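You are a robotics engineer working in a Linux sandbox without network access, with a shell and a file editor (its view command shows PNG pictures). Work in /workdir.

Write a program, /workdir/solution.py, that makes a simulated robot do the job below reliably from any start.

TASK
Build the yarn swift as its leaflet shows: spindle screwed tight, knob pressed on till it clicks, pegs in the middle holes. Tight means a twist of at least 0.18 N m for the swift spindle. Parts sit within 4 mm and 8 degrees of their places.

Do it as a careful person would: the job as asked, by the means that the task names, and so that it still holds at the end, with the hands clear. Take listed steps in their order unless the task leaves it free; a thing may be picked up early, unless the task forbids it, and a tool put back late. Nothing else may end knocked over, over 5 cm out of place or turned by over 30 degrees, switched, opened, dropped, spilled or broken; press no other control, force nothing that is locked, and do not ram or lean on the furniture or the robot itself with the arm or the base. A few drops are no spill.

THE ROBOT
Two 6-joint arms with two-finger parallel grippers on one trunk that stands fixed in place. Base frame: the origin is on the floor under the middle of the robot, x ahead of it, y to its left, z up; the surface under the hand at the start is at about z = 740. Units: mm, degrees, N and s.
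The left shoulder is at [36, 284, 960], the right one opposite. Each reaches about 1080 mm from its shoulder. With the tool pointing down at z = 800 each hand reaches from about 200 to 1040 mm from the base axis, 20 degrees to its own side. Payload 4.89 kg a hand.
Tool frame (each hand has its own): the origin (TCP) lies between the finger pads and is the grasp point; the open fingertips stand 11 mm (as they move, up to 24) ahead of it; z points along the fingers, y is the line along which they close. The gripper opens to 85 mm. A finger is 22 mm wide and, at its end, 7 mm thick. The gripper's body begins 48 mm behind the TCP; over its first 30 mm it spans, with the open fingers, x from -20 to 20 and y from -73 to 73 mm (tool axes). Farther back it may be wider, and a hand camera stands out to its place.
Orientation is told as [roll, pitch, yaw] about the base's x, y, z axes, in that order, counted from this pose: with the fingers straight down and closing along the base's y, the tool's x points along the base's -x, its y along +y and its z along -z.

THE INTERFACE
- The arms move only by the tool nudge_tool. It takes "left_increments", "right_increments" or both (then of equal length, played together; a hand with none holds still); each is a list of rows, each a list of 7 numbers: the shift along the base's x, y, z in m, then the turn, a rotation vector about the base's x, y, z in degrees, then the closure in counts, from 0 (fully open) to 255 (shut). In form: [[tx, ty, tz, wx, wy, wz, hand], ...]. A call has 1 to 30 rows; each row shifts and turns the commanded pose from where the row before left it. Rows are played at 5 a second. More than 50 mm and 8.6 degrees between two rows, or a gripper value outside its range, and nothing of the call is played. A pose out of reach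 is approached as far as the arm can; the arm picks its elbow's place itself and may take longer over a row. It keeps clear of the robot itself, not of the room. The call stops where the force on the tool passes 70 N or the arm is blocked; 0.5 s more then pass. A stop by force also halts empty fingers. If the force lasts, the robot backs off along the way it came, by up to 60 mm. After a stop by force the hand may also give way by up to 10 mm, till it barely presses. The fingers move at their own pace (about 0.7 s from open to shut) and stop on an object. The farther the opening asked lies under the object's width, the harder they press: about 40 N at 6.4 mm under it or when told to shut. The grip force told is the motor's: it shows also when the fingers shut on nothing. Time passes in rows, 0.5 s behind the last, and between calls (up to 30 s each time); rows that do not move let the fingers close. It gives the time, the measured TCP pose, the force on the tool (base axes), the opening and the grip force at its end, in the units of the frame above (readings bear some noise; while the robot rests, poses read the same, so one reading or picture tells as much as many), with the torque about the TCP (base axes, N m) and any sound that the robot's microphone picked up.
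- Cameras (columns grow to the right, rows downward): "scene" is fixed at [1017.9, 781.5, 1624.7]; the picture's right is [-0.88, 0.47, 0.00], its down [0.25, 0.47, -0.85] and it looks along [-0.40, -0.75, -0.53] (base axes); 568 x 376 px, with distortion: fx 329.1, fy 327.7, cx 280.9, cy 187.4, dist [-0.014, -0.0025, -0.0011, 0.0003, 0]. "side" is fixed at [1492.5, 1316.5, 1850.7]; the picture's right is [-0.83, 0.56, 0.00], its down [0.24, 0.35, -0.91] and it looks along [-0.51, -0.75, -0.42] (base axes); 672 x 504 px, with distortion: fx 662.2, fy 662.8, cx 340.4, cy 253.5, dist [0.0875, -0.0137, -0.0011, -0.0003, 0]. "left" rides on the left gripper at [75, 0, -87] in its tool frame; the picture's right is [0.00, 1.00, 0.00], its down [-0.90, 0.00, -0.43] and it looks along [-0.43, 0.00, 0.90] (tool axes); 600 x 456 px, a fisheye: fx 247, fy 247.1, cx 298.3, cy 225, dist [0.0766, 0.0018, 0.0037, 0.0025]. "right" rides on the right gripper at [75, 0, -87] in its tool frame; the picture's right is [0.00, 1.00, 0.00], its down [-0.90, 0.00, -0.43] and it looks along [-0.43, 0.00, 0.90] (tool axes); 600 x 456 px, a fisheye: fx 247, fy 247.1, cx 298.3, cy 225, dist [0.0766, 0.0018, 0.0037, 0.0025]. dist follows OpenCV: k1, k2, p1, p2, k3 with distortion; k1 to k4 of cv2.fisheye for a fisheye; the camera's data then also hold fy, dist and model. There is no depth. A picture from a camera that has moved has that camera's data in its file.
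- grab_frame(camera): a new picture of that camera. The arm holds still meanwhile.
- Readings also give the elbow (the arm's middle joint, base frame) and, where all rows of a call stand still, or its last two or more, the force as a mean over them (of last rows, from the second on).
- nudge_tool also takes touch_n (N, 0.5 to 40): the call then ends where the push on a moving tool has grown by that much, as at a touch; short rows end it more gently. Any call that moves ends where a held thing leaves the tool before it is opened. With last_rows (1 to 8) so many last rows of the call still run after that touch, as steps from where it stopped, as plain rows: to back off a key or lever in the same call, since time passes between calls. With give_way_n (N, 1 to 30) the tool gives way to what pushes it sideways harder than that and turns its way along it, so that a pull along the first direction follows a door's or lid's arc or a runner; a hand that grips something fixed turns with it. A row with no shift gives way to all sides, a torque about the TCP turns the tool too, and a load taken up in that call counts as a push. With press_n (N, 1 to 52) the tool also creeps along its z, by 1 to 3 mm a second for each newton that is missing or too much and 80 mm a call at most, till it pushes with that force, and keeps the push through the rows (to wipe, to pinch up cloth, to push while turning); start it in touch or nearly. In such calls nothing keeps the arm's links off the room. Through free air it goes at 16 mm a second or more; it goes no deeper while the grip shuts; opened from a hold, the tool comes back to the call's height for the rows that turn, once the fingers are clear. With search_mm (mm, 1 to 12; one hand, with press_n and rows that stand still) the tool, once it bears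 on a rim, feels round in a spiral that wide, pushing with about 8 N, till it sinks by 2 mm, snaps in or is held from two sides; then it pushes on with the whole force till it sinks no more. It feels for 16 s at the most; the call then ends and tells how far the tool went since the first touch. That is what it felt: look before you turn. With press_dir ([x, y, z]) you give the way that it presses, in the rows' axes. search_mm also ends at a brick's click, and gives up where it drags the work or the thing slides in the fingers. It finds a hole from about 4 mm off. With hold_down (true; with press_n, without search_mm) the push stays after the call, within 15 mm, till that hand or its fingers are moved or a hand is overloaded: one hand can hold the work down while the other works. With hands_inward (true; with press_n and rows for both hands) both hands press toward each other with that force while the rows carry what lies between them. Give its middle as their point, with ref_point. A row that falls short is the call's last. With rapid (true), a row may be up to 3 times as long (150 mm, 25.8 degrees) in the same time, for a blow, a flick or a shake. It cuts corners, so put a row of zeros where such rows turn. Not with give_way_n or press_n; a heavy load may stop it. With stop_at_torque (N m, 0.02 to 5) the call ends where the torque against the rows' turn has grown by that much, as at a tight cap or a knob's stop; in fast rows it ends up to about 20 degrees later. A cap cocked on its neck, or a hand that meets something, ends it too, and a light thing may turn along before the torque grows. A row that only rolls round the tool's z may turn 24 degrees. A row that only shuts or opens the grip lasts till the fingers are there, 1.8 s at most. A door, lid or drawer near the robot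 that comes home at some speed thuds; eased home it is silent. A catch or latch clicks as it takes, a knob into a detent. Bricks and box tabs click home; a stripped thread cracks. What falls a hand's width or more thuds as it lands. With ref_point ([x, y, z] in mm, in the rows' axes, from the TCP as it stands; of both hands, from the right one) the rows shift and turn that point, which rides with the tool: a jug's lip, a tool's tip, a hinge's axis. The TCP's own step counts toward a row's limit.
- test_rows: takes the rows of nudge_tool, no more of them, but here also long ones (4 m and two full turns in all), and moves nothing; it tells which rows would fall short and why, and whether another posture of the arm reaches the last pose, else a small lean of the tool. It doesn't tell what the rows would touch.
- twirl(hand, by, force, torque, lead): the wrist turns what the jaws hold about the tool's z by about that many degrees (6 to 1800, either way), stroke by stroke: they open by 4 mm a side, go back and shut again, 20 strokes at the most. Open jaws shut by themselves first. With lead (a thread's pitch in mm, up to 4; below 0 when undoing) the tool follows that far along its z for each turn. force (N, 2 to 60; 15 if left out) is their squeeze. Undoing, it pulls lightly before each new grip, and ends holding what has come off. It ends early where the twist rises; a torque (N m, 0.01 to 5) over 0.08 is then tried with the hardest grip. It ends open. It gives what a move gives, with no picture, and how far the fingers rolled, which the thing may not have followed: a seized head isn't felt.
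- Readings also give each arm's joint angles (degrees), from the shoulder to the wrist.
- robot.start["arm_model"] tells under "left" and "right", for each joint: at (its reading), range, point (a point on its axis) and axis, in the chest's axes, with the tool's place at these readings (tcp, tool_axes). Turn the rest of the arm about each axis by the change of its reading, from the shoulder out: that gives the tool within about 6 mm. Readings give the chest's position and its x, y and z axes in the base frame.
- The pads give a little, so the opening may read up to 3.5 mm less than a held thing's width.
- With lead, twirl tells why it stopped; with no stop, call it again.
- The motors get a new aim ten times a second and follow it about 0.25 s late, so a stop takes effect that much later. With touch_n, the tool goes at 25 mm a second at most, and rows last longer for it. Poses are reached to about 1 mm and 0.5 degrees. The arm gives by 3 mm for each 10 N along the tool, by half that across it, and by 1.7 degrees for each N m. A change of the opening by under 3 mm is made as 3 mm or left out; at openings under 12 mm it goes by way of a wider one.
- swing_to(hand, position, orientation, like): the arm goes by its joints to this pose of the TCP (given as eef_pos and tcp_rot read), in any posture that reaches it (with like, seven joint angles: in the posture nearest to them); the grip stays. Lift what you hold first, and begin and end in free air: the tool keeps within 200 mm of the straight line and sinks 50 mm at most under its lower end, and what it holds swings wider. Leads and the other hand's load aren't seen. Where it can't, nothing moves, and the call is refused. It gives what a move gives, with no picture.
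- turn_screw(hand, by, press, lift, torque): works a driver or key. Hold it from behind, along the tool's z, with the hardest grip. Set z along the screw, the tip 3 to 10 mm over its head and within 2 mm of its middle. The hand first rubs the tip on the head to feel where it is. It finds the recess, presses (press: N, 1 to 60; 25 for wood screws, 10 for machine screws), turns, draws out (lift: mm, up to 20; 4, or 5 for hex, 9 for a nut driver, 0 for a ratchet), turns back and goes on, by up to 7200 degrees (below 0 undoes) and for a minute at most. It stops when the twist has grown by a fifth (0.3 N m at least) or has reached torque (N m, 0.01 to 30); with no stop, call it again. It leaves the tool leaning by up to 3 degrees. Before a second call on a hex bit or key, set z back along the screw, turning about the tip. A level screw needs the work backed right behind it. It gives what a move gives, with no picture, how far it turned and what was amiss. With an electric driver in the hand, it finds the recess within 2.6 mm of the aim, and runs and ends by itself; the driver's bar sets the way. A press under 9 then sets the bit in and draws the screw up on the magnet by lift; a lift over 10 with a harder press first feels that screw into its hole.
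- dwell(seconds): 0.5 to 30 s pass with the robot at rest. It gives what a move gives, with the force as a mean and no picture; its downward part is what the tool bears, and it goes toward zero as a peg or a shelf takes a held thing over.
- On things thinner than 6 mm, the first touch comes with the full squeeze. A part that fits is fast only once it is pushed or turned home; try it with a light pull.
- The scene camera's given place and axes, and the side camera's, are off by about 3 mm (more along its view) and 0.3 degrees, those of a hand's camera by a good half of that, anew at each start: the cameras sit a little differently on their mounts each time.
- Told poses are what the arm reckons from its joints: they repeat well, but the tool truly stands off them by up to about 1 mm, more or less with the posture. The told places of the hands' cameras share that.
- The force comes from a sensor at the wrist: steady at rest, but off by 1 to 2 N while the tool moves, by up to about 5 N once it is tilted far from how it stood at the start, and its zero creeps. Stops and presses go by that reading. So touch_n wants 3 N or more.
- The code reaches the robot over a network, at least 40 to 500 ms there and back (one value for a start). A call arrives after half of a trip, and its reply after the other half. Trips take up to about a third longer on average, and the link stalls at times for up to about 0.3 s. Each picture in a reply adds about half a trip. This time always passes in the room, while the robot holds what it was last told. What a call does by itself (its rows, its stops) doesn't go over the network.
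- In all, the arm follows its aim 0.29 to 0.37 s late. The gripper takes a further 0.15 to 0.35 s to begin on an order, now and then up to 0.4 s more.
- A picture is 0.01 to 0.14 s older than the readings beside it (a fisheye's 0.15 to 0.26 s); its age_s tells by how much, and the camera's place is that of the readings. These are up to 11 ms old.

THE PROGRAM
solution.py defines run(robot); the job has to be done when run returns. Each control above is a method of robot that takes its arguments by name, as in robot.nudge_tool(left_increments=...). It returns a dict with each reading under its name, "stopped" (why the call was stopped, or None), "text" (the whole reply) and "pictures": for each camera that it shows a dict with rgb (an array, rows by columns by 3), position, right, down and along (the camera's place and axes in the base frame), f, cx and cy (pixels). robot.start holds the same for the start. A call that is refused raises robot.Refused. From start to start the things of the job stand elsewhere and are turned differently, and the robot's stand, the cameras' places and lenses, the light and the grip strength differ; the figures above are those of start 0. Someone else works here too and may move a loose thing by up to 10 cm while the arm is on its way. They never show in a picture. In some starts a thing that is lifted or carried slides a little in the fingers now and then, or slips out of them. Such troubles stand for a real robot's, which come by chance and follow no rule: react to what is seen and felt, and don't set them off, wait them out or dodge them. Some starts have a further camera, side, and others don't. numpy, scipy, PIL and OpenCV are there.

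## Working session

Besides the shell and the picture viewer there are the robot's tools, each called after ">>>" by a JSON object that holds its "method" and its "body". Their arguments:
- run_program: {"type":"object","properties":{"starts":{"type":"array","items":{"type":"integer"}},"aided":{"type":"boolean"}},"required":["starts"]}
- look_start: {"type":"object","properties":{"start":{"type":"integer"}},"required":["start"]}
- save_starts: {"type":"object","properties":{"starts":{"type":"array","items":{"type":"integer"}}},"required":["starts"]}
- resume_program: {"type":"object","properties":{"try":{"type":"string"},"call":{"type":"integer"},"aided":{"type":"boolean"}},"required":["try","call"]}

Start 0 reads:
t: 0.0
left_eef_pos: [613.4, 185.5, 1084.5]
left_tcp_rot: [-0.1, -0.2, -0.3]
left_force: [0.0, 0.0, 0.0]
left_moment: [0.0, 0.0, 0.0]
left_finger_gap: 85.3
left_gripper_force: 0.0
left_joint angles: [10.0, 13.0, 0.0, 84.0, 97.2, 89.9, 9.8]
left_elbow: [153.0, 395.9, 1374.1]
right_eef_pos: [684.2, -338.8, 985.1]
right_tcp_rot: [0.0, 0.0, 0.0]
right_force: [0.0, 0.0, 0.0]
right_moment: [0.0, 0.0, 0.0]
right_finger_gap: 85.3
right_gripper_force: 0.0
right_joint angles: [-4.9, 20.1, 0.0, 89.6, 109.6, 90.0, -4.9]
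right_elbow: [206.0, -425.1, 1359.0]
chest position: [0.1, 0.1, 960.1]
chest axes: [[1.0, -0.0004, 0.0], [0.0004, 1.0, 0.0], [0.0, 0.0, 1.0]]
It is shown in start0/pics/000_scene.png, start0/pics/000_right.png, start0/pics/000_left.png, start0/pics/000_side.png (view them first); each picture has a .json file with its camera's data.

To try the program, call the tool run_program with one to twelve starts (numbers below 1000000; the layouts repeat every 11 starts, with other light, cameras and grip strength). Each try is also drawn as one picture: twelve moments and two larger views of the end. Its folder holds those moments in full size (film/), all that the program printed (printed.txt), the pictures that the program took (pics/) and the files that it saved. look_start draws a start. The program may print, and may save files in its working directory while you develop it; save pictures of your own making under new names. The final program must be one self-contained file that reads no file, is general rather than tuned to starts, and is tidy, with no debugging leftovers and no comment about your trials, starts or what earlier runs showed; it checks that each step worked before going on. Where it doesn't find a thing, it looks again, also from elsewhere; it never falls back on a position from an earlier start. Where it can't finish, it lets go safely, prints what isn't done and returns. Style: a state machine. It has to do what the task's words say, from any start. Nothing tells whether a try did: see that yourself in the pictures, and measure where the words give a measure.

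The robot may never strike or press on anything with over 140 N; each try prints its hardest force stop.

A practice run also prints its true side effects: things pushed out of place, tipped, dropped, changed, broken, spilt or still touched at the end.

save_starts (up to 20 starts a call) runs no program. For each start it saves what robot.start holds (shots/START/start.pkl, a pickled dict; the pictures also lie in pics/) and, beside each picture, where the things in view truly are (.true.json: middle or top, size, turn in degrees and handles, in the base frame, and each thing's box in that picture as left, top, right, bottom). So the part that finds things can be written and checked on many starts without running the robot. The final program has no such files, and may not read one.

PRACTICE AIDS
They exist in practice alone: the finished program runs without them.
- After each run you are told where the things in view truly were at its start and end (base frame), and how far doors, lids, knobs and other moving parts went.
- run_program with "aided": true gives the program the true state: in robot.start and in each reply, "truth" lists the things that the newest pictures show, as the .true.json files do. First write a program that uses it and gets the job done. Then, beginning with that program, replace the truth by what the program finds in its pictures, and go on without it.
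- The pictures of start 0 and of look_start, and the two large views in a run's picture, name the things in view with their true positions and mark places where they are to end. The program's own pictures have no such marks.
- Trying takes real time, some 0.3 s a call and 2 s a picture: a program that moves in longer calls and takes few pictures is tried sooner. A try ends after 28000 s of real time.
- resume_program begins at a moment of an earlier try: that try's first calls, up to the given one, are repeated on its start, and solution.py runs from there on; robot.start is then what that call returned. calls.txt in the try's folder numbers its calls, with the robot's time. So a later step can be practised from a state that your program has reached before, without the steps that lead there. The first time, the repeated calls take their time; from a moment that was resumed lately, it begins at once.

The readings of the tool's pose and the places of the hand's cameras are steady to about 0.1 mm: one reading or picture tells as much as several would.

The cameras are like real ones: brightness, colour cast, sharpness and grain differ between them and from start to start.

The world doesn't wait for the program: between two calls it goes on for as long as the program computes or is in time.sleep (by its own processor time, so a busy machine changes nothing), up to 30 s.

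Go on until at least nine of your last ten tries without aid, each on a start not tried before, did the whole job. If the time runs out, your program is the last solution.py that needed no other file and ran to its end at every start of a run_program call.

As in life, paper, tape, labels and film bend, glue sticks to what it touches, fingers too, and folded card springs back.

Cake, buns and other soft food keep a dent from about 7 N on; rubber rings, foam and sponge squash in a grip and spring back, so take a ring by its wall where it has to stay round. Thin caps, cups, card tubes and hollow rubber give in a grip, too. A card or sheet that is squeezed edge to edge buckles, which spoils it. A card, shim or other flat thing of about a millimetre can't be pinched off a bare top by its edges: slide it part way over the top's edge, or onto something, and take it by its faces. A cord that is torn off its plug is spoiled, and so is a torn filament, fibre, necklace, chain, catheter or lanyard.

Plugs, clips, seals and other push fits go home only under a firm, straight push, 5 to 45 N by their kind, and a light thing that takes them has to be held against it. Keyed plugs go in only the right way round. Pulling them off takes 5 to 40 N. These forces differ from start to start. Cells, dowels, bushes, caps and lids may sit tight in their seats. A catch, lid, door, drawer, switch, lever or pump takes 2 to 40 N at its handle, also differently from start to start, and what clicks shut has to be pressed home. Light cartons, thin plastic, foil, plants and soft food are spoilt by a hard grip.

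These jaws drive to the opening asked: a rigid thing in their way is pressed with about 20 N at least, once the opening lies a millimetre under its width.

```bash
cd /workdir; ls -laR . | head -60; cat start0/pics/*.json; nproc; free -g; python3 -c "import cv2, scipy, numpy, sys; print(cv2.__version__, scipy.__version__, numpy.__version__, sys.version)"
```

```text
.:
total 16
drwxr-xr-x  4 agent agent 4096 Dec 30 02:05 .
drwxr-xr-x 22 root  root  4096 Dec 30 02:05 ..
drwxr-xr-x  2 agent agent 4096 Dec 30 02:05 pics
drwxr-xr-x  3 agent agent 4096 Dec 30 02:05 start0

./pics:
total 8
drwxr-xr-x 2 agent agent 4096 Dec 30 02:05 .
drwxr-xr-x 4 agent agent 4096 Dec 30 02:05 ..

./start0:
total 12
drwxr-xr-x 3 agent agent 4096 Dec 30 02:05 .
drwxr-xr-x 4 agent agent 4096 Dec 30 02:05 ..
drwxr-xr-x 2 agent agent 4096 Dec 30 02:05 pics

./start0/pics:
total 1664
drwxr-xr-x 2 agent agent   4096 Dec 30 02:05 .
drwxr-xr-x 3 agent agent   4096 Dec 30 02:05 ..
-rw-r--r-- 1 agent agent    270 Jan  1  1970 000_left.json
-rw-r--r-- 1 agent agent 371738 Jan  1  1970 000_left.png
-rw-r--r-- 1 agent agent    266 Jan  1  1970 000_right.json
-rw-r--r-- 1 agent agent 395903 Jan  1  1970 000_right.png
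-rw-r--r-- 1 agent agent    274 Jan  1  1970 000_scene.json
-rw-r--r-- 1 agent agent 348762 Jan  1  1970 000_scene.png
-rw-r--r-- 1 agent agent    276 Jan  1  1970 000_side.json
-rw-r--r-- 1 agent agent 555814 Jan  1  1970 000_side.png
{"position": [538.6, 186.0, 1171.9], "right": [0.0036, 1.0, -0.0018], "down": [0.9015, -0.0025, 0.4328], "along": [0.4328, -0.0031, -0.9015], "f": 247.0, "cx": 298.3, "cy": 225.0, "fy": 247.1, "dist": [0.0766, 0.0018, 0.0037, 0.0025], "model": "fisheye", "age_s": 0.163}{"position": [609.2, -338.1, 1072.7], "right": [-0.001, 1.0, 0.0001], "down": [0.903, 0.0008, 0.4297], "along": [0.4297, 0.0006, -0.903], "f": 247.0, "cx": 298.3, "cy": 225.0, "fy": 247.1, "dist": [0.0766, 0.0018, 0.0037, 0.0025], "model": "fisheye", "age_s": 0.249}{"position": [1017.9, 781.5, 1624.7], "right": [-0.8821, 0.471, 0.0], "down": [0.2499, 0.468, -0.8477], "along": [-0.3992, -0.7478, -0.5305], "f": 329.1, "cx": 280.9, "cy": 187.4, "fy": 327.7, "dist": [-0.014, -0.0025, -0.0011, 0.0003, 0], "model": "radial", "age_s": 0.041}{"position": [1492.5, 1316.5, 1850.7], "right": [-0.8269, 0.5623, 0.0], "down": [0.2369, 0.3484, -0.9069], "along": [-0.51, -0.7499, -0.4213], "f": 662.2, "cx": 340.4, "cy": 253.5, "fy": 662.8, "dist": [0.0875, -0.0137, -0.0011, -0.0003, 0], "model": "radial", "age_s": 0.018}2
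               total        used        free      shared  buff/cache   available
Mem:               3           0           3           0           0           3
Swap:              0           0           0
4.12.0 1.16.1 2.3.5 3.13.15 (main, Aug  5 2026, 12:25:43) [GCC 15.3.0]
```

View /workdir/start0/pics/000_scene.png

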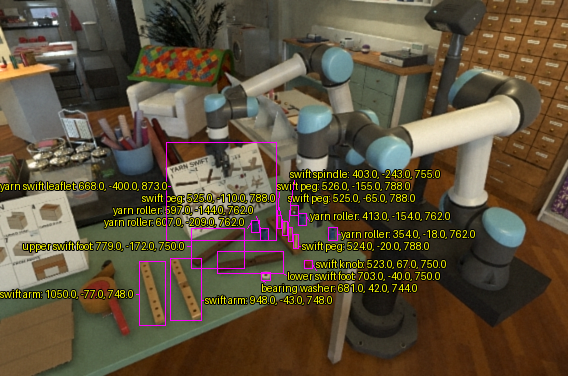

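View /workdir/start0/pics/000_right.png

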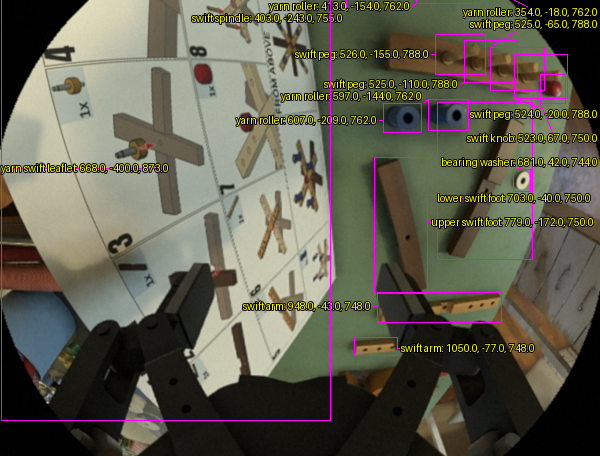

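View /workdir/start0/pics/000_left.png

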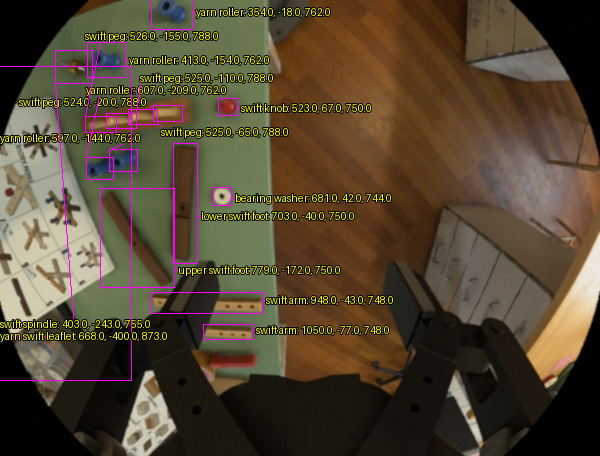

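View /workdir/start0/pics/000_side.png

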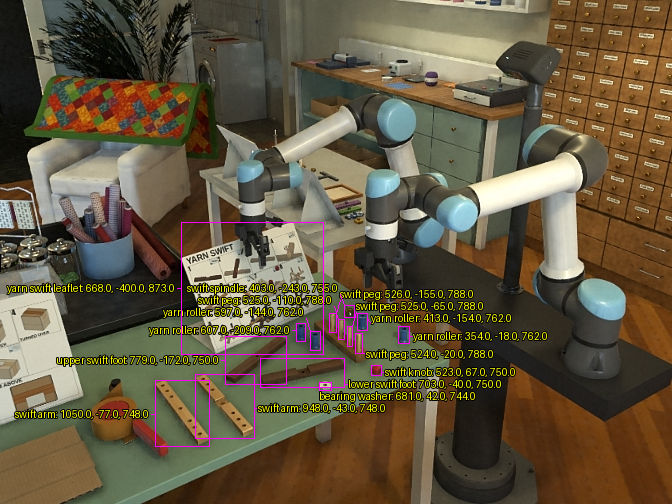

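>>> {"method": "save_starts", "body": {"starts": [0,1,2,3,4,5,6,7,8,9,10,11,12,13,14,15,16,17,18,19]}}

```text
shots/0: start.pkl, pics/000_scene.true.json, pics/000_right.true.json, pics/000_left.true.json, pics/000_side.true.json
shots/1: start.pkl, pics/000_scene.true.json, pics/000_right.true.json, pics/000_left.true.json, pics/000_side.true.json
shots/2: start.pkl, pics/000_scene.true.json, pics/000_right.true.json, pics/000_left.true.json, pics/000_side.true.json
shots/3: start.pkl, pics/000_scene.true.json, pics/000_right.true.json, pics/000_left.true.json, pics/000_side.true.json
shots/4: start.pkl, pics/000_scene.true.json, pics/000_right.true.json, pics/000_left.true.json, pics/000_side.true.json
shots/5: start.pkl, pics/000_scene.true.json, pics/000_right.true.json, pics/000_left.true.json, pics/000_side.true.json
shots/6: start.pkl, pics/000_scene.true.json, pics/000_right.true.json, pics/000_left.true.json, pics/000_side.true.json
shots/7: start.pkl, pics/000_scene.true.json, pics/000_right.true.json, pics/000_left.true.json, pics/000_side.true.json
shots/8: start.pkl, pics/000_scene.true.json, pics/000_right.true.json, pics/000_left.true.json, pics/000_side.true.json
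start 9: the simulator could not run this start; take another
shots/10: start.pkl, pics/000_scene.true.json, pics/000_right.true.json, pics/000_left.true.json, pics/000_side.true.json
shots/11: start.pkl, pics/000_scene.true.json, pics/000_right.true.json, pics/000_left.true.json, pics/000_side.true.json
shots/12: start.pkl, pics/000_scene.true.json, pics/000_right.true.json, pics/000_left.true.json, pics/000_side.true.json
start 13: the simulator could not run this start; take another
shots/14: start.pkl, pics/000_scene.true.json, pics/000_right.true.json, pics/000_left.true.json, pics/000_side.true.json
shots/15: start.pkl, pics/000_scene.true.json, pics/000_right.true.json, pics/000_left.true.json, pics/000_side.true.json
shots/16: start.pkl, pics/000_scene.true.json, pics/000_right.true.json, pics/000_left.true.json, pics/000_side.true.json
shots/17: start.pkl, pics/000_scene.true.json, pics/000_right.true.json, pics/000_left.true.json, pics/000_side.true.json
shots/18: start.pkl, pics/000_scene.true.json, pics/000_right.true.json, pics/000_left.true.json, pics/000_side.true.json
shots/19: start.pkl, pics/000_scene.true.json, pics/000_right.true.json, pics/000_left.true.json, pics/000_side.true.json
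```

```bash
cd /workdir; ls -R shots/0; cat shots/0/pics/000_scene.true.json; python3 -c "
import pickle
s=pickle.load(open('shots/0/start.pkl','rb'))
for k,v in s.items():
    if k=='pictures':
        for c,p in v.items(): print(c,{a:(b.shape if hasattr(b,'shape') else b) for a,b in p.items()})
    else: print(k,repr(v))
"
```

```text
shots/0:
pics
start.pkl

shots/0/pics:
000_left.json
000_left.png
000_left.true.json
000_right.json
000_right.png
000_right.true.json
000_scene.json
000_scene.png
000_scene.true.json
000_side.json
000_side.png
000_side.true.json
{"time_s": 0.0, "things": [{"name": "lower swift foot", "centre": [703.0, -40.0, 750.0], "size": [240.0, 32.0, 20.0], "yaw": 167.0, "tilt": 0, "foot_top_z": [740.0, 760.0], "box": [217, 251, 283, 273]}, {"name": "upper swift foot", "centre": [779.0, -172.0, 750.0], "size": [240.0, 32.0, 20.0], "yaw": 23.0, "tilt": 0, "foot_top_z": [740.0, 760.0], "box": [191, 228, 244, 268]}, {"name": "bearing washer", "centre": [681.0, 42.0, 744.0], "size": [32.0, 30.0, 8.0], "yaw": 103.0, "tilt": 0, "foot_top_z": [740.0, 748.0], "box": [261, 272, 270, 280]}, {"name": "swift arm", "centre": [948.0, -43.0, 748.0], "size": [280.0, 28.0, 16.0], "yaw": -89.0, "tilt": 0, "foot_top_z": [740.0, 756.0], "box": [170, 258, 201, 320]}, {"name": "swift arm", "centre": [1050.0, -77.0, 748.0], "size": [280.0, 28.0, 16.0], "yaw": -89.0, "tilt": 180, "foot_top_z": [740.0, 756.0], "box": [139, 261, 165, 325]}, {"name": "swift peg", "centre": [524.0, -20.0, 788.0], "size": [18.0, 18.0, 75.0], "yaw": -179.0, "tilt": 0, "foot_top_z": [751.0, 826.0], "box": [293, 234, 298, 248]}, {"name": "yarn roller", "centre": [597.0, -144.0, 762.0], "size": [30.0, 30.0, 45.0], "yaw": -145.0, "tilt": 0, "foot_top_z": [740.0, 785.0], "box": [260, 228, 268, 240]},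 {"name": "swift peg", "centre": [525.0, -65.0, 788.0], "size": [18.0, 18.0, 75.0], "yaw": -179.0, "tilt": 0, "foot_top_z": [751.0, 826.0], "box": [288, 227, 292, 241]}, {"name": "yarn roller", "centre": [607.0, -209.0, 762.0], "size": [30.0, 30.0, 45.0], "yaw": -23.0, "tilt": 0, "foot_top_z": [740.0, 785.0], "box": [251, 220, 259, 232]}, {"name": "swift peg", "centre": [525.0, -110.0, 788.0], "size": [18.0, 18.0, 75.0], "yaw": -179.0, "tilt": 0, "foot_top_z": [751.0, 826.0], "box": [282, 221, 287, 235]}, {"name": "yarn roller", "centre": [354.0, -18.0, 762.0], "size": [30.0, 30.0, 45.0], "yaw": -67.0, "tilt": 0, "foot_top_z": [740.0, 785.0], "box": [328, 227, 337, 240]}, {"name": "swift peg", "centre": [526.0, -155.0, 788.0], "size": [18.0, 18.0, 75.0], "yaw": -179.0, "tilt": 0, "foot_top_z": [751.0, 826.0], "box": [277, 215, 281, 228]}, {"name": "yarn roller", "centre": [413.0, -154.0, 762.0], "size": [30.0, 30.0, 45.0], "yaw": -66.0, "tilt": 0, "foot_top_z": [740.0, 785.0], "box": [298, 213, 306, 225]}, {"name": "swift spindle", "centre": [403.0, -243.0, 755.0], "size": [30.0, 29.0, 67.0], "yaw": -25.0, "tilt": 90, "foot_top_z": [740.0, 769.0], "box": [290, 205, 298, 215]}, {"name": "swift knob", "centre": [523.0, 67.0, 750.0], "size": [26.0, 25.0, 20.0], "yaw": 121.0, "tilt": 0, "foot_top_z": [740.0, 760.0], "box": [304, 260, 312, 268]}, {"name": "yarn swift leaflet", "centre": [668.0, -400.0, 873.0], "size": [420.0, 193.0, 265.0], "yaw": -172.0, "tilt": 0, "foot_top_z": [740.0, 1005.0], "box": [166, 142, 276, 240]}]}stopped None
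text 't: 0.0\nleft_eef_pos: [613.4, 185.5, 1084.5]\nleft_tcp_rot: [-0.1, -0.2, -0.3]\nleft_force: [0.0, 0.0, 0.0]\nleft_moment: [0.0, 0.0, 0.0]\nleft_finger_gap: 85.3\nleft_gripper_force: 0.0\nleft_joint angles: [10.0, 13.0, 0.0, 84.0, 97.2, 89.9, 9.8]\nleft_elbow: [153.0, 395.9, 1374.1]\nright_eef_pos: [684.2, -338.8, 985.1]\nright_tcp_rot: [0.0, 0.0, 0.0]\nright_force: [0.0, 0.0, 0.0]\nright_moment: [0.0, 0.0, 0.0]\nright_finger_gap: 85.3\nright_gripper_force: 0.0\nright_joint angles: [-4.9, 20.1, 0.0, 89.6, 109.6, 90.0, -4.9]\nright_elbow: [206.0, -425.1, 1359.0]\nchest position: [0.1, 0.1, 960.1]\nchest axes: [[1.0, -0.0004, 0.0], [0.0004, 1.0, 0.0], [0.0, 0.0, 1.0]]'
t 0.0
left_eef_pos [613.4, 185.5, 1084.5]
left_tcp_rot [-0.1, -0.2, -0.3]
left_force [0.0, 0.0, 0.0]
left_moment [0.0, 0.0, 0.0]
left_finger_gap 85.3
left_gripper_force 0.0
left_joint angles [10.0, 13.0, 0.0, 84.0, 97.2, 89.9, 9.8]
left_elbow [153.0, 395.9, 1374.1]
right_eef_pos [684.2, -338.8, 985.1]
right_tcp_rot [0.0, 0.0, 0.0]
right_force [0.0, 0.0, 0.0]
right_moment [0.0, 0.0, 0.0]
right_finger_gap 85.3
right_gripper_force 0.0
right_joint angles [-4.9, 20.1, 0.0, 89.6, 109.6, 90.0, -4.9]
right_elbow [206.0, -425.1, 1359.0]
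chest position [0.1, 0.1, 960.1]
chest axes [[1.0, -0.0004, 0.0], [0.0004, 1.0, 0.0], [0.0, 0.0, 1.0]]
scene {'position': (3,), 'right': (3,), 'down': (3,), 'along': (3,), 'f': 329.1, 'cx': 280.9, 'cy': 187.4, 'fy': 327.7, 'dist': (5,), 'model': 'radial', 'age_s': 0.041, 'rgb': (376, 568, 3)}
right {'position': (3,), 'right': (3,), 'down': (3,), 'along': (3,), 'f': 247.0, 'cx': 298.3, 'cy': 225.0, 'fy': 247.1, 'dist': (4,), 'model': 'fisheye', 'age_s': 0.249, 'rgb': (456, 600, 3)}
left {'position': (3,), 'right': (3,), 'down': (3,), 'along': (3,), 'f': 247.0, 'cx': 298.3, 'cy': 225.0, 'fy': 247.1, 'dist': (4,), 'model': 'fisheye', 'age_s': 0.163, 'rgb': (456, 600, 3)}
side {'position': (3,), 'right': (3,), 'down': (3,), 'along': (3,), 'f': 662.2, 'cx': 340.4, 'cy': 253.5, 'fy': 662.8, 'dist': (5,), 'model': 'radial', 'age_s': 0.018, 'rgb': (504, 672, 3)}
arm_model {'left': {'at': [10.03, 13.02, 0.0, 84.0, 97.2, 89.91, 9.77], 'range': [[-170.0, 170.0], [-95.0, 112.0], [0.0, 0.0], [2.0, 164.0], [-66.0, 273.0], [-170.0, 170.0], [-175.0, 175.0]], 'point': [[60.0, 420.0, 0.0], [36.0, 284.1, 0.0], [36.0, 284.1, 0.0], [153.1, 396.4, 414.1], [536.2, 328.7, 366.2], [514.0, 203.6, 366.2], [612.8, 186.0, 266.5]], 'axis': [[0.0, 0.0, -1.0], [0.1742, 0.9847, 0.0], [0.0, 0.0, 0.0], [0.1742, 0.9847, 0.0], [-0.1742, -0.9847, 0.0], [0.9847, -0.1742, 0.0032], [-0.0029, 0.0021, 1.0]], 'slides': [False, False, False, False, False, False, False], 'tcp': [613.2, 185.7, 124.4], 'tool_axes': [[-1.0, 0.0045, -0.0029], [0.0045, 1.0, -0.0021], [0.0029, -0.0021, -1.0]]}, 'right': {'at': [-4.85, 20.09, 0.0, 89.55, 109.63, 90.01, -4.85], 'range': [[-170.0, 170.0], [-95.0, 112.0], [0.0, 0.0], [2.0, 164.0], [-66.0, 273.0], [-170.0, 170.0], [-175.0, 175.0]], 'point': [[60.0, -420.0, 0.0], [71.7, -282.5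, 0.0], [71.7, -282.5, 0.0], [206.0, -425.4, 399.1], [573.9, -456.6, 267.4], [584.7, -330.1, 267.4], [684.3, -338.6, 167.4]], 'axis': [[0.0, 0.0, 1.0], [0.0846, 0.9964, 0.0], [0.0, 0.0, 0.0], [0.0846, 0.9964, 0.0], [-0.0846, -0.9964, 0.0], [-0.9964, 0.0846, 0.0002], [-0.0002, -0.0002, -1.0]], 'slides': [False, False, False, False, False, False, False], 'tcp': [684.2, -338.6, 25.3], 'tool_axes': [[-1.0, 0.0, 0.0002], [0.0, 1.0, -0.0002], [-0.0002, -0.0002, -1.0]]}}
```

```bash
cd /workdir; mkdir -p dev; cat > dev/mont.py <<'E'
import sys, cv2, numpy as np
def mont(files, cols, w=None, out='/tmp/m.png', labels=None):
    ims=[cv2.imread(f) if isinstance(f,str) else f for f in files]
    if w: ims=[cv2.resize(i,(w,int(i.shape[0]*w/i.shape[1])),interpolation=cv2.INTER_AREA if w<i.shape[1] else cv2.INTER_CUBIC) for i in ims]
    H=max(i.shape[0] for i in ims); W=max(i.shape[1] for i in ims)
    rows=(len(ims)+cols-1)//cols
    M=np.zeros((rows*H,cols*W,3),np.uint8)
    for k,i in enumerate(ims):
        r,c=divmod(k,cols); M[r*H:r*H+i.shape[0],c*W:c*W+i.shape[1]]=i
        l=labels[k] if labels else (files[k][-28:] if isinstance(files[k],str) else str(k))
        cv2.putText(M,l,(c*W+3,r*H+14),cv2.FONT_HERSHEY_SIMPLEX,0.45,(0,255,255),1)
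    cv2.imwrite(out,M)
if __name__=='__main__':
    mont(sys.argv[3:],int(sys.argv[1]),int(sys.argv[2]) or None)
E
python3 dev/mont.py 3 0 shots/{0,1,2,3,4,5,6,7,8,10,11,12}/pics/000_scene.png; python3 - <<'E'
import json,glob,pickle
for s in [0,1,2,3,4,5,6,7,8,10,11,12,14,15,16,17,18,19]:
    st=pickle.load(open(f'/workdir/shots/{s}/start.pkl','rb'))
    print('---',s,st['left_eef_pos'],st['right_eef_pos'],st['left_tcp_rot'],st['right_tcp_rot'],st['chest position'],list(st['pictures']),st['pictures']['scene']['position'])
    seen={}
    for f in glob.glob(f'/workdir/shots/{s}/pics/*.true.json'):
        for t in json.load(open(f))['things']:
            seen[(t['name'],tuple(t['centre']))]=t
    if s<12:
      for k in sorted(seen):
        t=seen[k]; print('   ',t['name'],t['centre'],t['size'],t['yaw'],t['tilt'],t['foot_top_z'], {a:b for a,b in t.items() if a not in('name','centre','size','yaw','tilt','foot_top_z','box')} or '')
E
```

```text
--- 0 [613.4, 185.5, 1084.5] [684.2, -338.8, 985.1] [-0.1, -0.2, -0.3] [0.0, 0.0, 0.0] [0.1, 0.1, 960.1] ['scene', 'right', 'left', 'side'] [1017.9  781.5 1624.7]
    bearing washer [681.0, 42.0, 744.0] [32.0, 30.0, 8.0] 103.0 0 [740.0, 748.0] 
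    lower swift foot [703.0, -40.0, 750.0] [240.0, 32.0, 20.0] 167.0 0 [740.0, 760.0] 
    swift arm [948.0, -43.0, 748.0] [280.0, 28.0, 16.0] -89.0 0 [740.0, 756.0] 
    swift arm [1050.0, -77.0, 748.0] [280.0, 28.0, 16.0] -89.0 180 [740.0, 756.0] 
    swift knob [523.0, 67.0, 750.0] [26.0, 25.0, 20.0] 121.0 0 [740.0, 760.0] 
    swift peg [524.0, -20.0, 788.0] [18.0, 18.0, 75.0] -179.0 0 [751.0, 826.0] 
    swift peg [525.0, -110.0, 788.0] [18.0, 18.0, 75.0] -179.0 0 [751.0, 826.0] 
    swift peg [525.0, -65.0, 788.0] [18.0, 18.0, 75.0] -179.0 0 [751.0, 826.0] 
    swift peg [526.0, -155.0, 788.0] [18.0, 18.0, 75.0] -179.0 0 [751.0, 826.0] 
    swift spindle [403.0, -243.0, 755.0] [30.0, 29.0, 67.0] -25.0 90 [740.0, 769.0] 
    upper swift foot [779.0, -172.0, 750.0] [240.0, 32.0, 20.0] 23.0 0 [740.0, 760.0] 
    yarn roller [354.0, -18.0, 762.0] [30.0, 30.0, 45.0] -67.0 0 [740.0, 785.0] 
    yarn roller [413.0, -154.0, 762.0] [30.0, 30.0, 45.0] -66.0 0 [740.0, 785.0] 
    yarn roller [597.0, -144.0, 762.0] [30.0, 30.0, 45.0] -145.0 0 [740.0, 785.0] 
    yarn roller [607.0, -209.0, 762.0] [30.0, 30.0, 45.0] -23.0 0 [740.0, 785.0] 
    yarn swift leaflet [668.0, -400.0, 873.0] [420.0, 193.0, 265.0] -172.0 0 [740.0, 1005.0] 
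--- 1 [640.6, 285.0, 1049.3] [642.5, -209.7, 1029.9] [0.0, -0.1, -0.2] [0.1, -0.1, -0.3] [-0.2, 0.1, 960.1] ['scene', 'right', 'left', 'side'] [1233.9  738.7 1577.5]
    bearing washer [753.0, 154.0, 744.0] [32.0, 30.0, 8.0] -76.0 0 [740.0, 748.0] 
    lower swift foot [665.0, 112.0, 750.0] [240.0, 32.0, 20.0] 107.0 0 [740.0, 760.0] 
    swift arm [946.0, 32.0, 748.0] [280.0, 28.0, 16.0] -91.0 0 [740.0, 756.0] 
    swift arm [1028.0, 53.0, 748.0] [280.0, 28.0, 16.0] -101.0 180 [740.0, 756.0] 
    swift knob [522.0, 164.0, 750.0] [26.0, 25.0, 20.0] 140.0 0 [740.0, 760.0] 
    swift peg [517.0, 101.0, 788.0] [18.0, 18.0, 75.0] -176.0 0 [751.0, 826.0] 
    swift peg [520.0, 57.0, 788.0] [18.0, 18.0, 75.0] -176.0 0 [751.0, 826.0] 
    swift peg [522.0, 12.0, 788.0] [18.0, 18.0, 75.0] -176.0 0 [751.0, 826.0] 
    swift peg [525.0, -33.0, 788.0] [18.0, 18.0, 75.0] -176.0 0 [751.0, 826.0] 
    swift spindle [453.0, -127.0, 755.0] [30.0, 29.0, 67.0] 167.0 90 [740.0, 769.0] 
    upper swift foot [830.0, 85.0, 750.0] [240.0, 32.0, 20.0] 77.0 0 [740.0, 760.0] 
    yarn roller [452.0, 102.0, 762.0] [30.0, 30.0, 45.0] -27.0 0 [740.0, 785.0] 
    yarn roller [621.0, -50.0, 762.0] [30.0, 30.0, 45.0] 159.0 0 [740.0, 785.0] 
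    yarn roller [696.0, -80.0, 762.0] [30.0, 30.0, 45.0] 60.0 0 [740.0, 785.0] 
    yarn roller [751.0, -55.0, 762.0] [30.0, 30.0, 45.0] -92.0 0 [740.0, 785.0] 
    yarn swift leaflet [822.0, -264.0, 873.0] [420.0, 193.0, 265.0] 179.0 0 [740.0, 1005.0] 
--- 2 [533.0, 173.3, 1040.2] [504.8, -243.9, 994.4] [0.0, 0.0, 0.0] [0.0, 0.0, 0.0] [-0.1, 0.1, 960.0] ['scene', 'right', 'left', 'side'] [1214.2 1227.5 1387.1]
    bearing washer [520.0, 135.0, 744.0] [32.0, 30.0, 8.0] 96.0 0 [740.0, 748.0] 
    lower swift foot [750.0, -40.0, 750.0] [240.0, 32.0, 20.0] -103.0 0 [740.0, 760.0] 
    swift arm [896.0, -116.0, 748.0] [280.0, 28.0, 16.0] -92.0 0 [740.0, 756.0] 
    swift arm [963.0, -21.0, 748.0] [280.0, 28.0, 16.0] -90.0 180 [740.0, 756.0] 
    swift knob [589.0, 143.0, 750.0] [26.0, 25.0, 20.0] 101.0 0 [740.0, 760.0] 
    swift peg [465.0, -78.0, 788.0] [18.0, 18.0, 75.0] 178.0 0 [751.0, 826.0] 
    swift peg [467.0, -33.0, 788.0] [18.0, 18.0, 75.0] 178.0 0 [751.0, 826.0] 
    swift peg [469.0, 12.0, 788.0] [18.0, 18.0, 75.0] 178.0 0 [751.0, 826.0] 
    swift peg [471.0, 57.0, 788.0] [18.0, 18.0, 75.0] 178.0 0 [751.0, 826.0] 
    swift spindle [362.0, -209.0, 755.0] [30.0, 29.0, 67.0] 171.0 90 [740.0, 769.0] 
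    upper swift foot [831.0, 44.0, 750.0] [240.0, 32.0, 20.0] -92.0 0 [740.0, 760.0] 
    yarn roller [409.0, 115.0, 762.0] [30.0, 30.0, 45.0] -21.0 0 [740.0, 785.0] 
    yarn roller [539.0, -95.0, 762.0] [30.0, 30.0, 45.0] -14.0 0 [740.0, 785.0] 
    yarn roller [600.0, 28.0, 762.0] [30.0, 30.0, 45.0] 98.0 0 [740.0, 785.0] 
    yarn roller [651.0, -66.0, 762.0] [30.0, 30.0, 45.0] 64.0 0 [740.0, 785.0] 
    yarn swift leaflet [632.0, -343.0, 873.0] [420.0, 193.0, 265.0] -171.0 0 [740.0, 1005.0] 
--- 3 [659.9, 341.5, 1000.9] [551.6, -98.4, 1040.4] [0.0, 0.0, -0.2] [0.1, -0.1, 0.0] [-0.2, -0.0, 959.8] ['scene', 'right', 'left', 'side'] [2730.7  627.2 1718.4]
    bearing washer [510.0, -36.0, 744.0] [32.0, 30.0, 8.0] 154.0 0 [740.0, 748.0] 
    lower swift foot [681.0, 140.0, 750.0] [240.0, 32.0, 20.0] -14.0 0 [740.0, 760.0] 
    swift arm [902.0, 48.0, 748.0] [280.0, 28.0, 16.0] -93.0 0 [740.0, 756.0] 
    swift arm [992.0, 31.0, 748.0] [280.0, 28.0, 16.0] -86.0 180 [740.0, 756.0] 
    swift knob [522.0, 145.0, 750.0] [26.0, 25.0, 20.0] 177.0 0 [740.0, 760.0] 
    swift peg [437.0, -21.0, 788.0] [18.0, 18.0, 75.0] 180.0 0 [751.0, 826.0] 
    swift peg [438.0, 24.0, 788.0] [18.0, 18.0, 75.0] 180.0 0 [751.0, 826.0] 
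    swift peg [438.0, 69.0, 788.0] [18.0, 18.0, 75.0] 180.0 0 [751.0, 826.0] 
    swift peg [438.0, 114.0, 788.0] [18.0, 18.0, 75.0] 180.0 0 [751.0, 826.0] 
    swift spindle [591.0, -57.0, 755.0] [30.0, 29.0, 67.0] 46.0 90 [740.0, 769.0] 
    upper swift foot [839.0, 59.0, 750.0] [240.0, 32.0, 20.0] -89.0 0 [740.0, 760.0] 
    yarn roller [303.0, -200.0, 762.0] [30.0, 30.0, 45.0] 58.0 0 [740.0, 785.0] 
    yarn roller [356.0, 191.0, 762.0] [30.0, 30.0, 45.0] 106.0 0 [740.0, 785.0] 
    yarn roller [467.0, 169.0, 762.0] [30.0, 30.0, 45.0] -63.0 0 [740.0, 785.0] 
    yarn roller [594.0, 20.0, 762.0] [30.0, 30.0, 45.0] 166.0 0 [740.0, 785.0] 
    yarn swift leaflet [613.0, -237.0, 873.0] [420.0, 193.0, 265.0] 174.0 0 [740.0, 1005.0] 
--- 4 [496.8, 327.8, 1050.6] [612.4, -130.3, 1036.8] [0.0, -0.1, -0.1] [0.1, 0.1, -0.1] [0.1, 0.1, 960.1] ['scene', 'right', 'left', 'side'] [1860.7  889.4 2075.1]
    bearing washer [319.0, 193.0, 744.0] [32.0, 30.0, 8.0] -125.0 0 [740.0, 748.0] 
    lower swift foot [671.0, 17.0, 750.0] [240.0, 32.0, 20.0] 113.0 0 [740.0, 760.0] 
    swift arm [902.0, 51.0, 748.0] [280.0, 28.0, 16.0] -87.0 0 [740.0, 756.0] 
    swift arm [978.0, 2.0, 748.0] [280.0, 28.0, 16.0] -85.0 180 [740.0, 756.0] 
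    swift knob [680.0, 239.0, 750.0] [26.0, 25.0, 20.0] -30.0 0 [740.0, 760.0] 
    swift peg [397.0, 199.0, 788.0] [18.0, 18.0, 75.0] -159.0 0 [751.0, 826.0] 
    swift peg [413.0, 157.0, 788.0] [18.0, 18.0, 75.0] -159.0 0 [751.0, 826.0] 
    swift peg [430.0, 115.0, 788.0] [18.0, 18.0, 75.0] -159.0 0 [751.0, 826.0] 
    swift peg [446.0, 73.0, 788.0] [18.0, 18.0, 75.0] -159.0 0 [751.0, 826.0] 
    swift spindle [409.0, -97.0, 755.0] [30.0, 29.0, 67.0] -8.0 90 [740.0, 769.0] 
    upper swift foot [819.0, 139.0, 750.0] [240.0, 32.0, 20.0] -78.0 0 [740.0, 760.0] 
    yarn roller [301.0, 9.0, 762.0] [30.0, 30.0, 45.0] -86.0 0 [740.0, 785.0] 
    yarn roller [305.0, 68.0, 762.0] [30.0, 30.0, 45.0] -178.0 0 [740.0, 785.0] 
    yarn roller [333.0, -107.0, 762.0] [30.0, 30.0, 45.0] -53.0 0 [740.0, 785.0] 
    yarn roller [531.0, 144.0, 762.0] [30.0, 30.0, 45.0] -158.0 0 [740.0, 785.0] 
    yarn swift leaflet [662.0, -250.0, 873.0] [420.0, 193.0, 265.0] 178.0 0 [740.0, 1005.0] 
--- 5 [570.3, 242.8, 1036.8] [544.5, -130.7, 1076.5] [-0.1, -0.1, 0.0] [0.1, 0.1, 0.0] [-0.2, -0.1, 959.9] ['scene', 'right', 'left', 'side'] [ 927.7 1345.6 1654.8]
    bearing washer [668.0, 119.0, 744.0] [32.0, 30.0, 8.0] 142.0 0 [740.0, 748.0] 
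    lower swift foot [656.0, -21.0, 750.0] [240.0, 32.0, 20.0] 135.0 0 [740.0, 760.0] 
    peg block [480.0, 12.0, 753.0] [44.0, 230.0, 26.0] -160.0 0 [740.0, 766.0] 
    swift arm [870.0, 26.0, 748.0] [280.0, 28.0, 16.0] -95.0 0 [740.0, 756.0] 
    swift arm [976.0, 72.0, 748.0] [280.0, 28.0, 16.0] -82.0 180 [740.0, 756.0] 
    swift knob [609.0, 174.0, 750.0] [26.0, 25.0, 20.0] -99.0 0 [740.0, 760.0] 
    swift peg [449.0, 102.0, 788.0] [18.0, 18.0, 75.0] -160.0 0 [751.0, 826.0] 
    swift peg [464.0, 59.0, 788.0] [18.0, 18.0, 75.0] -160.0 0 [751.0, 826.0] 
    swift peg [479.0, 17.0, 788.0] [18.0, 18.0, 75.0] -160.0 0 [751.0, 826.0] 
    swift peg [494.0, -25.0, 788.0] [18.0, 18.0, 75.0] -160.0 0 [751.0, 826.0] 
    swift spindle [472.0, -157.0, 755.0] [30.0, 29.0, 67.0] 153.0 90 [740.0, 769.0] 
    upper swift foot [805.0, 60.0, 750.0] [240.0, 32.0, 20.0] 90.0 0 [740.0, 760.0] 
    yarn roller [352.0, 59.0, 762.0] [30.0, 30.0, 45.0] -107.0 0 [740.0, 785.0] 
    yarn roller [361.0, -11.0, 762.0] [30.0, 30.0, 45.0] -160.0 0 [740.0, 785.0] 
    yarn roller [365.0, -136.0, 762.0] [30.0, 30.0, 45.0] -23.0 0 [740.0, 785.0] 
    yarn roller [436.0, 180.0, 762.0] [30.0, 30.0, 45.0] 40.0 0 [740.0, 785.0] 
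--- 6 [601.9, 164.2, 1050.1] [501.4, -251.4, 1038.1] [0.0, 0.0, -0.1] [-0.2, 0.1, 0.4] [-0.1, 0.1, 960.1] ['scene', 'right', 'left', 'side'] [1289.2  610.7 1391.8]
    bearing washer [599.0, 22.0, 744.0] [32.0, 30.0, 8.0] 99.0 0 [740.0, 748.0] 
    lower swift foot [654.0, -148.0, 750.0] [240.0, 32.0, 20.0] -76.0 0 [740.0, 760.0] 
    swift arm [921.0, -30.0, 748.0] [280.0, 28.0, 16.0] -81.0 0 [740.0, 756.0] 
    swift arm [1056.0, -52.0, 748.0] [280.0, 28.0, 16.0] -92.0 180 [740.0, 756.0] 
    swift knob [389.0, -25.0, 750.0] [26.0, 25.0, 20.0] -177.0 0 [740.0, 760.0] 
    swift peg [500.0, -108.0, 788.0] [18.0, 18.0, 75.0] 180.0 0 [751.0, 826.0] 
    swift peg [500.0, -63.0, 788.0] [18.0, 18.0, 75.0] 180.0 0 [751.0, 826.0] 
    swift peg [500.0, -18.0, 788.0] [18.0, 18.0, 75.0] 180.0 0 [751.0, 826.0] 
    swift peg [500.0, 27.0, 788.0] [18.0, 18.0, 75.0] 180.0 0 [751.0, 826.0] 
    swift spindle [402.0, -208.0, 755.0] [30.0, 29.0, 67.0] -164.0 90 [740.0, 769.0] 
    upper swift foot [813.0, -141.0, 750.0] [240.0, 32.0, 20.0] 79.0 0 [740.0, 760.0] 
    yarn roller [436.0, 82.0, 762.0] [30.0, 30.0, 45.0] 10.0 0 [740.0, 785.0] 
    yarn roller [575.0, -159.0, 762.0] [30.0, 30.0, 45.0] -69.0 0 [740.0, 785.0] 
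    yarn roller [652.0, 85.0, 762.0] [30.0, 30.0, 45.0] 165.0 0 [740.0, 785.0] 
    yarn roller [736.0, 41.0, 762.0] [30.0, 30.0, 45.0] 166.0 0 [740.0, 785.0] 
    yarn swift leaflet [632.0, -399.0, 873.0] [420.0, 193.0, 265.0] -175.0 0 [740.0, 1005.0] 
--- 7 [615.6, 157.7, 1058.8] [552.4, -325.9, 999.4] [0.0, -0.1, -0.1] [-0.1, -0.1, 0.0] [0.0, -0.0, 959.9] ['scene', 'right', 'left', 'side'] [1431.1 1175.2 2018.6]
    bearing washer [340.0, -241.0, 744.0] [32.0, 30.0, 8.0] -149.0 0 [740.0, 748.0] 
    lower swift foot [766.0, -135.0, 750.0] [240.0, 32.0, 20.0] 90.0 0 [740.0, 760.0] 
    swift arm [898.0, -138.0, 748.0] [280.0, 28.0, 16.0] -93.0 0 [740.0, 756.0] 
    swift arm [964.0, -128.0, 748.0] [280.0, 28.0, 16.0] -97.0 180 [740.0, 756.0] 
    swift knob [510.0, -6.0, 750.0] [26.0, 25.0, 20.0] -17.0 0 [740.0, 760.0] 
    swift peg [451.0, -103.0, 788.0] [18.0, 18.0, 75.0] -174.0 0 [751.0, 826.0] 
    swift peg [455.0, -147.0, 788.0] [18.0, 18.0, 75.0] -174.0 0 [751.0, 826.0] 
    swift peg [460.0, -192.0, 788.0] [18.0, 18.0, 75.0] -174.0 0 [751.0, 826.0] 
    swift peg [465.0, -237.0, 788.0] [18.0, 18.0, 75.0] -174.0 0 [751.0, 826.0] 
    swift spindle [654.0, -221.0, 755.0] [30.0, 29.0, 67.0] -130.0 90 [740.0, 769.0] 
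    upper swift foot [840.0, -141.0, 750.0] [240.0, 32.0, 20.0] -88.0 0 [740.0, 760.0] 
    yarn roller [382.0, -133.0, 762.0] [30.0, 30.0, 45.0] -172.0 0 [740.0, 785.0] 
    yarn roller [610.0, -87.0, 762.0] [30.0, 30.0, 45.0] -107.0 0 [740.0, 785.0] 
    yarn roller [614.0, -173.0, 762.0] [30.0, 30.0, 45.0] 95.0 0 [740.0, 785.0] 
    yarn roller [683.0, -47.0, 762.0] [30.0, 30.0, 45.0] -101.0 0 [740.0, 785.0] 
    yarn swift leaflet [605.0, -442.0, 873.0] [420.0, 193.0, 265.0] -178.0 0 [740.0, 1005.0] 
--- 8 [571.0, 186.7, 984.7] [674.9, -365.4, 1046.8] [0.0, 0.0, 0.0] [-0.2, -0.1, 0.0] [0.1, 0.0, 959.8] ['scene', 'right', 'left', 'side'] [1331.4 1001.3 1551.2]
    bearing washer [565.0, -112.0, 744.0] [32.0, 30.0, 8.0] 42.0 0 [740.0, 748.0] 
    lower swift foot [725.0, -15.0, 750.0] [240.0, 32.0, 20.0] 86.0 0 [740.0, 760.0] 
    swift arm [885.0, 2.0, 748.0] [280.0, 28.0, 16.0] -88.0 0 [740.0, 756.0] 
    swift arm [978.0, 42.0, 748.0] [280.0, 28.0, 16.0] -92.0 180 [740.0, 756.0] 
    swift knob [543.0, 194.0, 750.0] [26.0, 25.0, 20.0] 57.0 0 [740.0, 760.0] 
    swift peg [450.0, -104.0, 788.0] [18.0, 18.0, 75.0] 175.0 0 [751.0, 826.0] 
    swift peg [454.0, -59.0, 788.0] [18.0, 18.0, 75.0] 175.0 0 [751.0, 826.0] 
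    swift peg [458.0, -14.0, 788.0] [18.0, 18.0, 75.0] 175.0 0 [751.0, 826.0] 
    swift peg [462.0, 31.0, 788.0] [18.0, 18.0, 75.0] 175.0 0 [751.0, 826.0] 
    swift spindle [372.0, -132.0, 755.0] [30.0, 29.0, 67.0] 161.0 90 [740.0, 769.0] 
    upper swift foot [804.0, 18.0, 750.0] [240.0, 32.0, 20.0] -101.0 0 [740.0, 760.0] 
    yarn roller [362.0, 17.0, 762.0] [30.0, 30.0, 45.0] -57.0 0 [740.0, 785.0] 
    yarn roller [496.0, 137.0, 762.0] [30.0, 30.0, 45.0] 22.0 0 [740.0, 785.0] 
    yarn roller [562.0, 28.0, 762.0] [30.0, 30.0, 45.0] 178.0 0 [740.0, 785.0] 
    yarn roller [626.0, 8.0, 762.0] [30.0, 30.0, 45.0] -39.0 0 [740.0, 785.0] 
    yarn swift leaflet [742.0, -257.0, 873.0] [420.0, 193.0, 265.0] 179.0 0 [740.0, 1005.0] 
--- 10 [540.5, 148.9, 1002.9] [549.3, -322.5, 987.4] [-0.1, 0.0, 0.0] [0.0, 0.0, 0.0] [0.0, -0.0, 960.2] ['scene', 'right', 'left', 'side'] [1814.1 1212.2 1408. ]
    bearing washer [771.0, 64.0, 744.0] [32.0, 30.0, 8.0] -19.0 0 [740.0, 748.0] 
    lower swift foot [728.0, -61.0, 750.0] [240.0, 32.0, 20.0] 26.0 0 [740.0, 760.0] 
    peg block [485.0, 76.0, 753.0] [44.0, 230.0, 26.0] -175.0 0 [740.0, 766.0] 
    swift arm [949.0, 66.0, 748.0] [280.0, 28.0, 16.0] -88.0 0 [740.0, 756.0] 
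    swift arm [1006.0, 73.0, 748.0] [280.0, 28.0, 16.0] -89.0 180 [740.0, 756.0] 
    swift knob [638.0, 187.0, 750.0] [26.0, 25.0, 20.0] -95.0 0 [740.0, 760.0] 
    swift peg [476.0, 171.0, 788.0] [18.0, 18.0, 75.0] -175.0 0 [751.0, 826.0] 
    swift peg [481.0, 126.0, 788.0] [18.0, 18.0, 75.0] -175.0 0 [751.0, 826.0] 
    swift peg [485.0, 81.0, 788.0] [18.0, 18.0, 75.0] -175.0 0 [751.0, 826.0] 
    swift peg [489.0, 36.0, 788.0] [18.0, 18.0, 75.0] -175.0 0 [751.0, 826.0] 
    swift spindle [437.0, -137.0, 755.0] [30.0, 29.0, 67.0] -36.0 90 [740.0, 769.0] 
    upper swift foot [897.0, 13.0, 750.0] [240.0, 32.0, 20.0] -91.0 0 [740.0, 760.0] 
    yarn roller [366.0, -80.0, 762.0] [30.0, 30.0, 45.0] 93.0 0 [740.0, 785.0] 
    yarn roller [367.0, 112.0, 762.0] [30.0, 30.0, 45.0] -16.0 0 [740.0, 785.0] 
    yarn roller [556.0, -104.0, 762.0] [30.0, 30.0, 45.0] 31.0 0 [740.0, 785.0] 
    yarn roller [581.0, 49.0, 762.0] [30.0, 30.0, 45.0] 45.0 0 [740.0, 785.0] 
--- 11 [551.2, 104.2, 1000.3] [720.1, -340.9, 986.1] [-0.2, 0.1, 0.0] [0.0, 0.0, 0.0] [-0.2, -0.0, 959.9] ['scene', 'right', 'left', 'side'] [1440.5  833.7 1726.2]
    bearing washer [681.0, 42.0, 744.0] [32.0, 30.0, 8.0] 103.0 0 [740.0, 748.0] 
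    lower swift foot [703.0, -40.0, 750.0] [240.0, 32.0, 20.0] 167.0 0 [740.0, 760.0] 
    swift arm [948.0, -43.0, 748.0] [280.0, 28.0, 16.0] -89.0 0 [740.0, 756.0] 
    swift arm [1050.0, -77.0, 748.0] [280.0, 28.0, 16.0] -89.0 180 [740.0, 756.0] 
    swift knob [523.0, 67.0, 750.0] [26.0, 25.0, 20.0] 121.0 0 [740.0, 760.0] 
    swift peg [524.0, -20.0, 788.0] [18.0, 18.0, 75.0] -179.0 0 [751.0, 826.0] 
    swift peg [525.0, -110.0, 788.0] [18.0, 18.0, 75.0] -179.0 0 [751.0, 826.0] 
    swift peg [525.0, -65.0, 788.0] [18.0, 18.0, 75.0] -179.0 0 [751.0, 826.0] 
    swift peg [526.0, -155.0, 788.0] [18.0, 18.0, 75.0] -179.0 0 [751.0, 826.0] 
    swift spindle [403.0, -243.0, 755.0] [30.0, 29.0, 67.0] -25.0 90 [740.0, 769.0] 
    upper swift foot [779.0, -172.0, 750.0] [240.0, 32.0, 20.0] 23.0 0 [740.0, 760.0] 
    yarn roller [354.0, -18.0, 762.0] [30.0, 30.0, 45.0] -67.0 0 [740.0, 785.0] 
    yarn roller [413.0, -154.0, 762.0] [30.0, 30.0, 45.0] -66.0 0 [740.0, 785.0] 
    yarn roller [597.0, -144.0, 762.0] [30.0, 30.0, 45.0] -145.0 0 [740.0, 785.0] 
    yarn roller [607.0, -209.0, 762.0] [30.0, 30.0, 45.0] -23.0 0 [740.0, 785.0] 
    yarn swift leaflet [668.0, -400.0, 873.0] [420.0, 193.0, 265.0] -172.0 0 [740.0, 1005.0] 
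--- 12 [601.4, 334.7, 1026.0] [636.3, -155.5, 1044.4] [0.0, 0.0, 0.0] [0.1, 0.0, 0.0] [-0.2, -0.1, 960.1] ['scene', 'right', 'left', 'side'] [1565.6  380.9 1292.1]
--- 14 [548.8, 357.6, 1078.8] [532.7, -174.2, 1045.9] [0.0, 0.0, 0.0] [0.0, 0.0, -0.1] [0.1, 0.0, 960.0] ['scene', 'right', 'left', 'side'] [1904.3  344.4 1487.1]
--- 15 [548.4, 358.9, 1061.7] [527.9, -188.5, 1071.7] [0.0, 0.0, 0.0] [0.0, 0.0, 0.0] [0.1, -0.0, 960.1] ['scene', 'right', 'left', 'side'] [1296.8  662.  1467.9]
--- 16 [560.9, 294.2, 1063.8] [542.5, -140.3, 1049.9] [0.0, 0.0, 0.0] [0.0, 0.0, -0.1] [-0.2, 0.1, 960.1] ['scene', 'right', 'left', 'side'] [1108.   845.2 1291.3]
--- 17 [640.8, 250.9, 986.9] [619.4, -403.5, 1076.3] [0.0, 0.0, 0.0] [0.0, 0.0, 0.1] [-0.1, -0.0, 960.0] ['scene', 'right', 'left', 'side'] [1368.5  997.5 1633.3]
--- 18 [553.2, 91.3, 1084.0] [558.9, -378.3, 1038.4] [0.0, 0.0, -0.1] [0.0, 0.0, -0.1] [0.0, -0.1, 960.1] ['scene', 'right', 'left', 'side'] [1173.1  913.3 1782. ]
--- 19 [721.4, 336.1, 992.1] [618.4, -279.9, 1062.9] [0.0, 0.0, 0.0] [0.0, 0.0, -0.1] [-0.1, 0.3, 960.0] ['scene', 'right', 'left', 'side'] [1854.5 1129.  1457.6]
```

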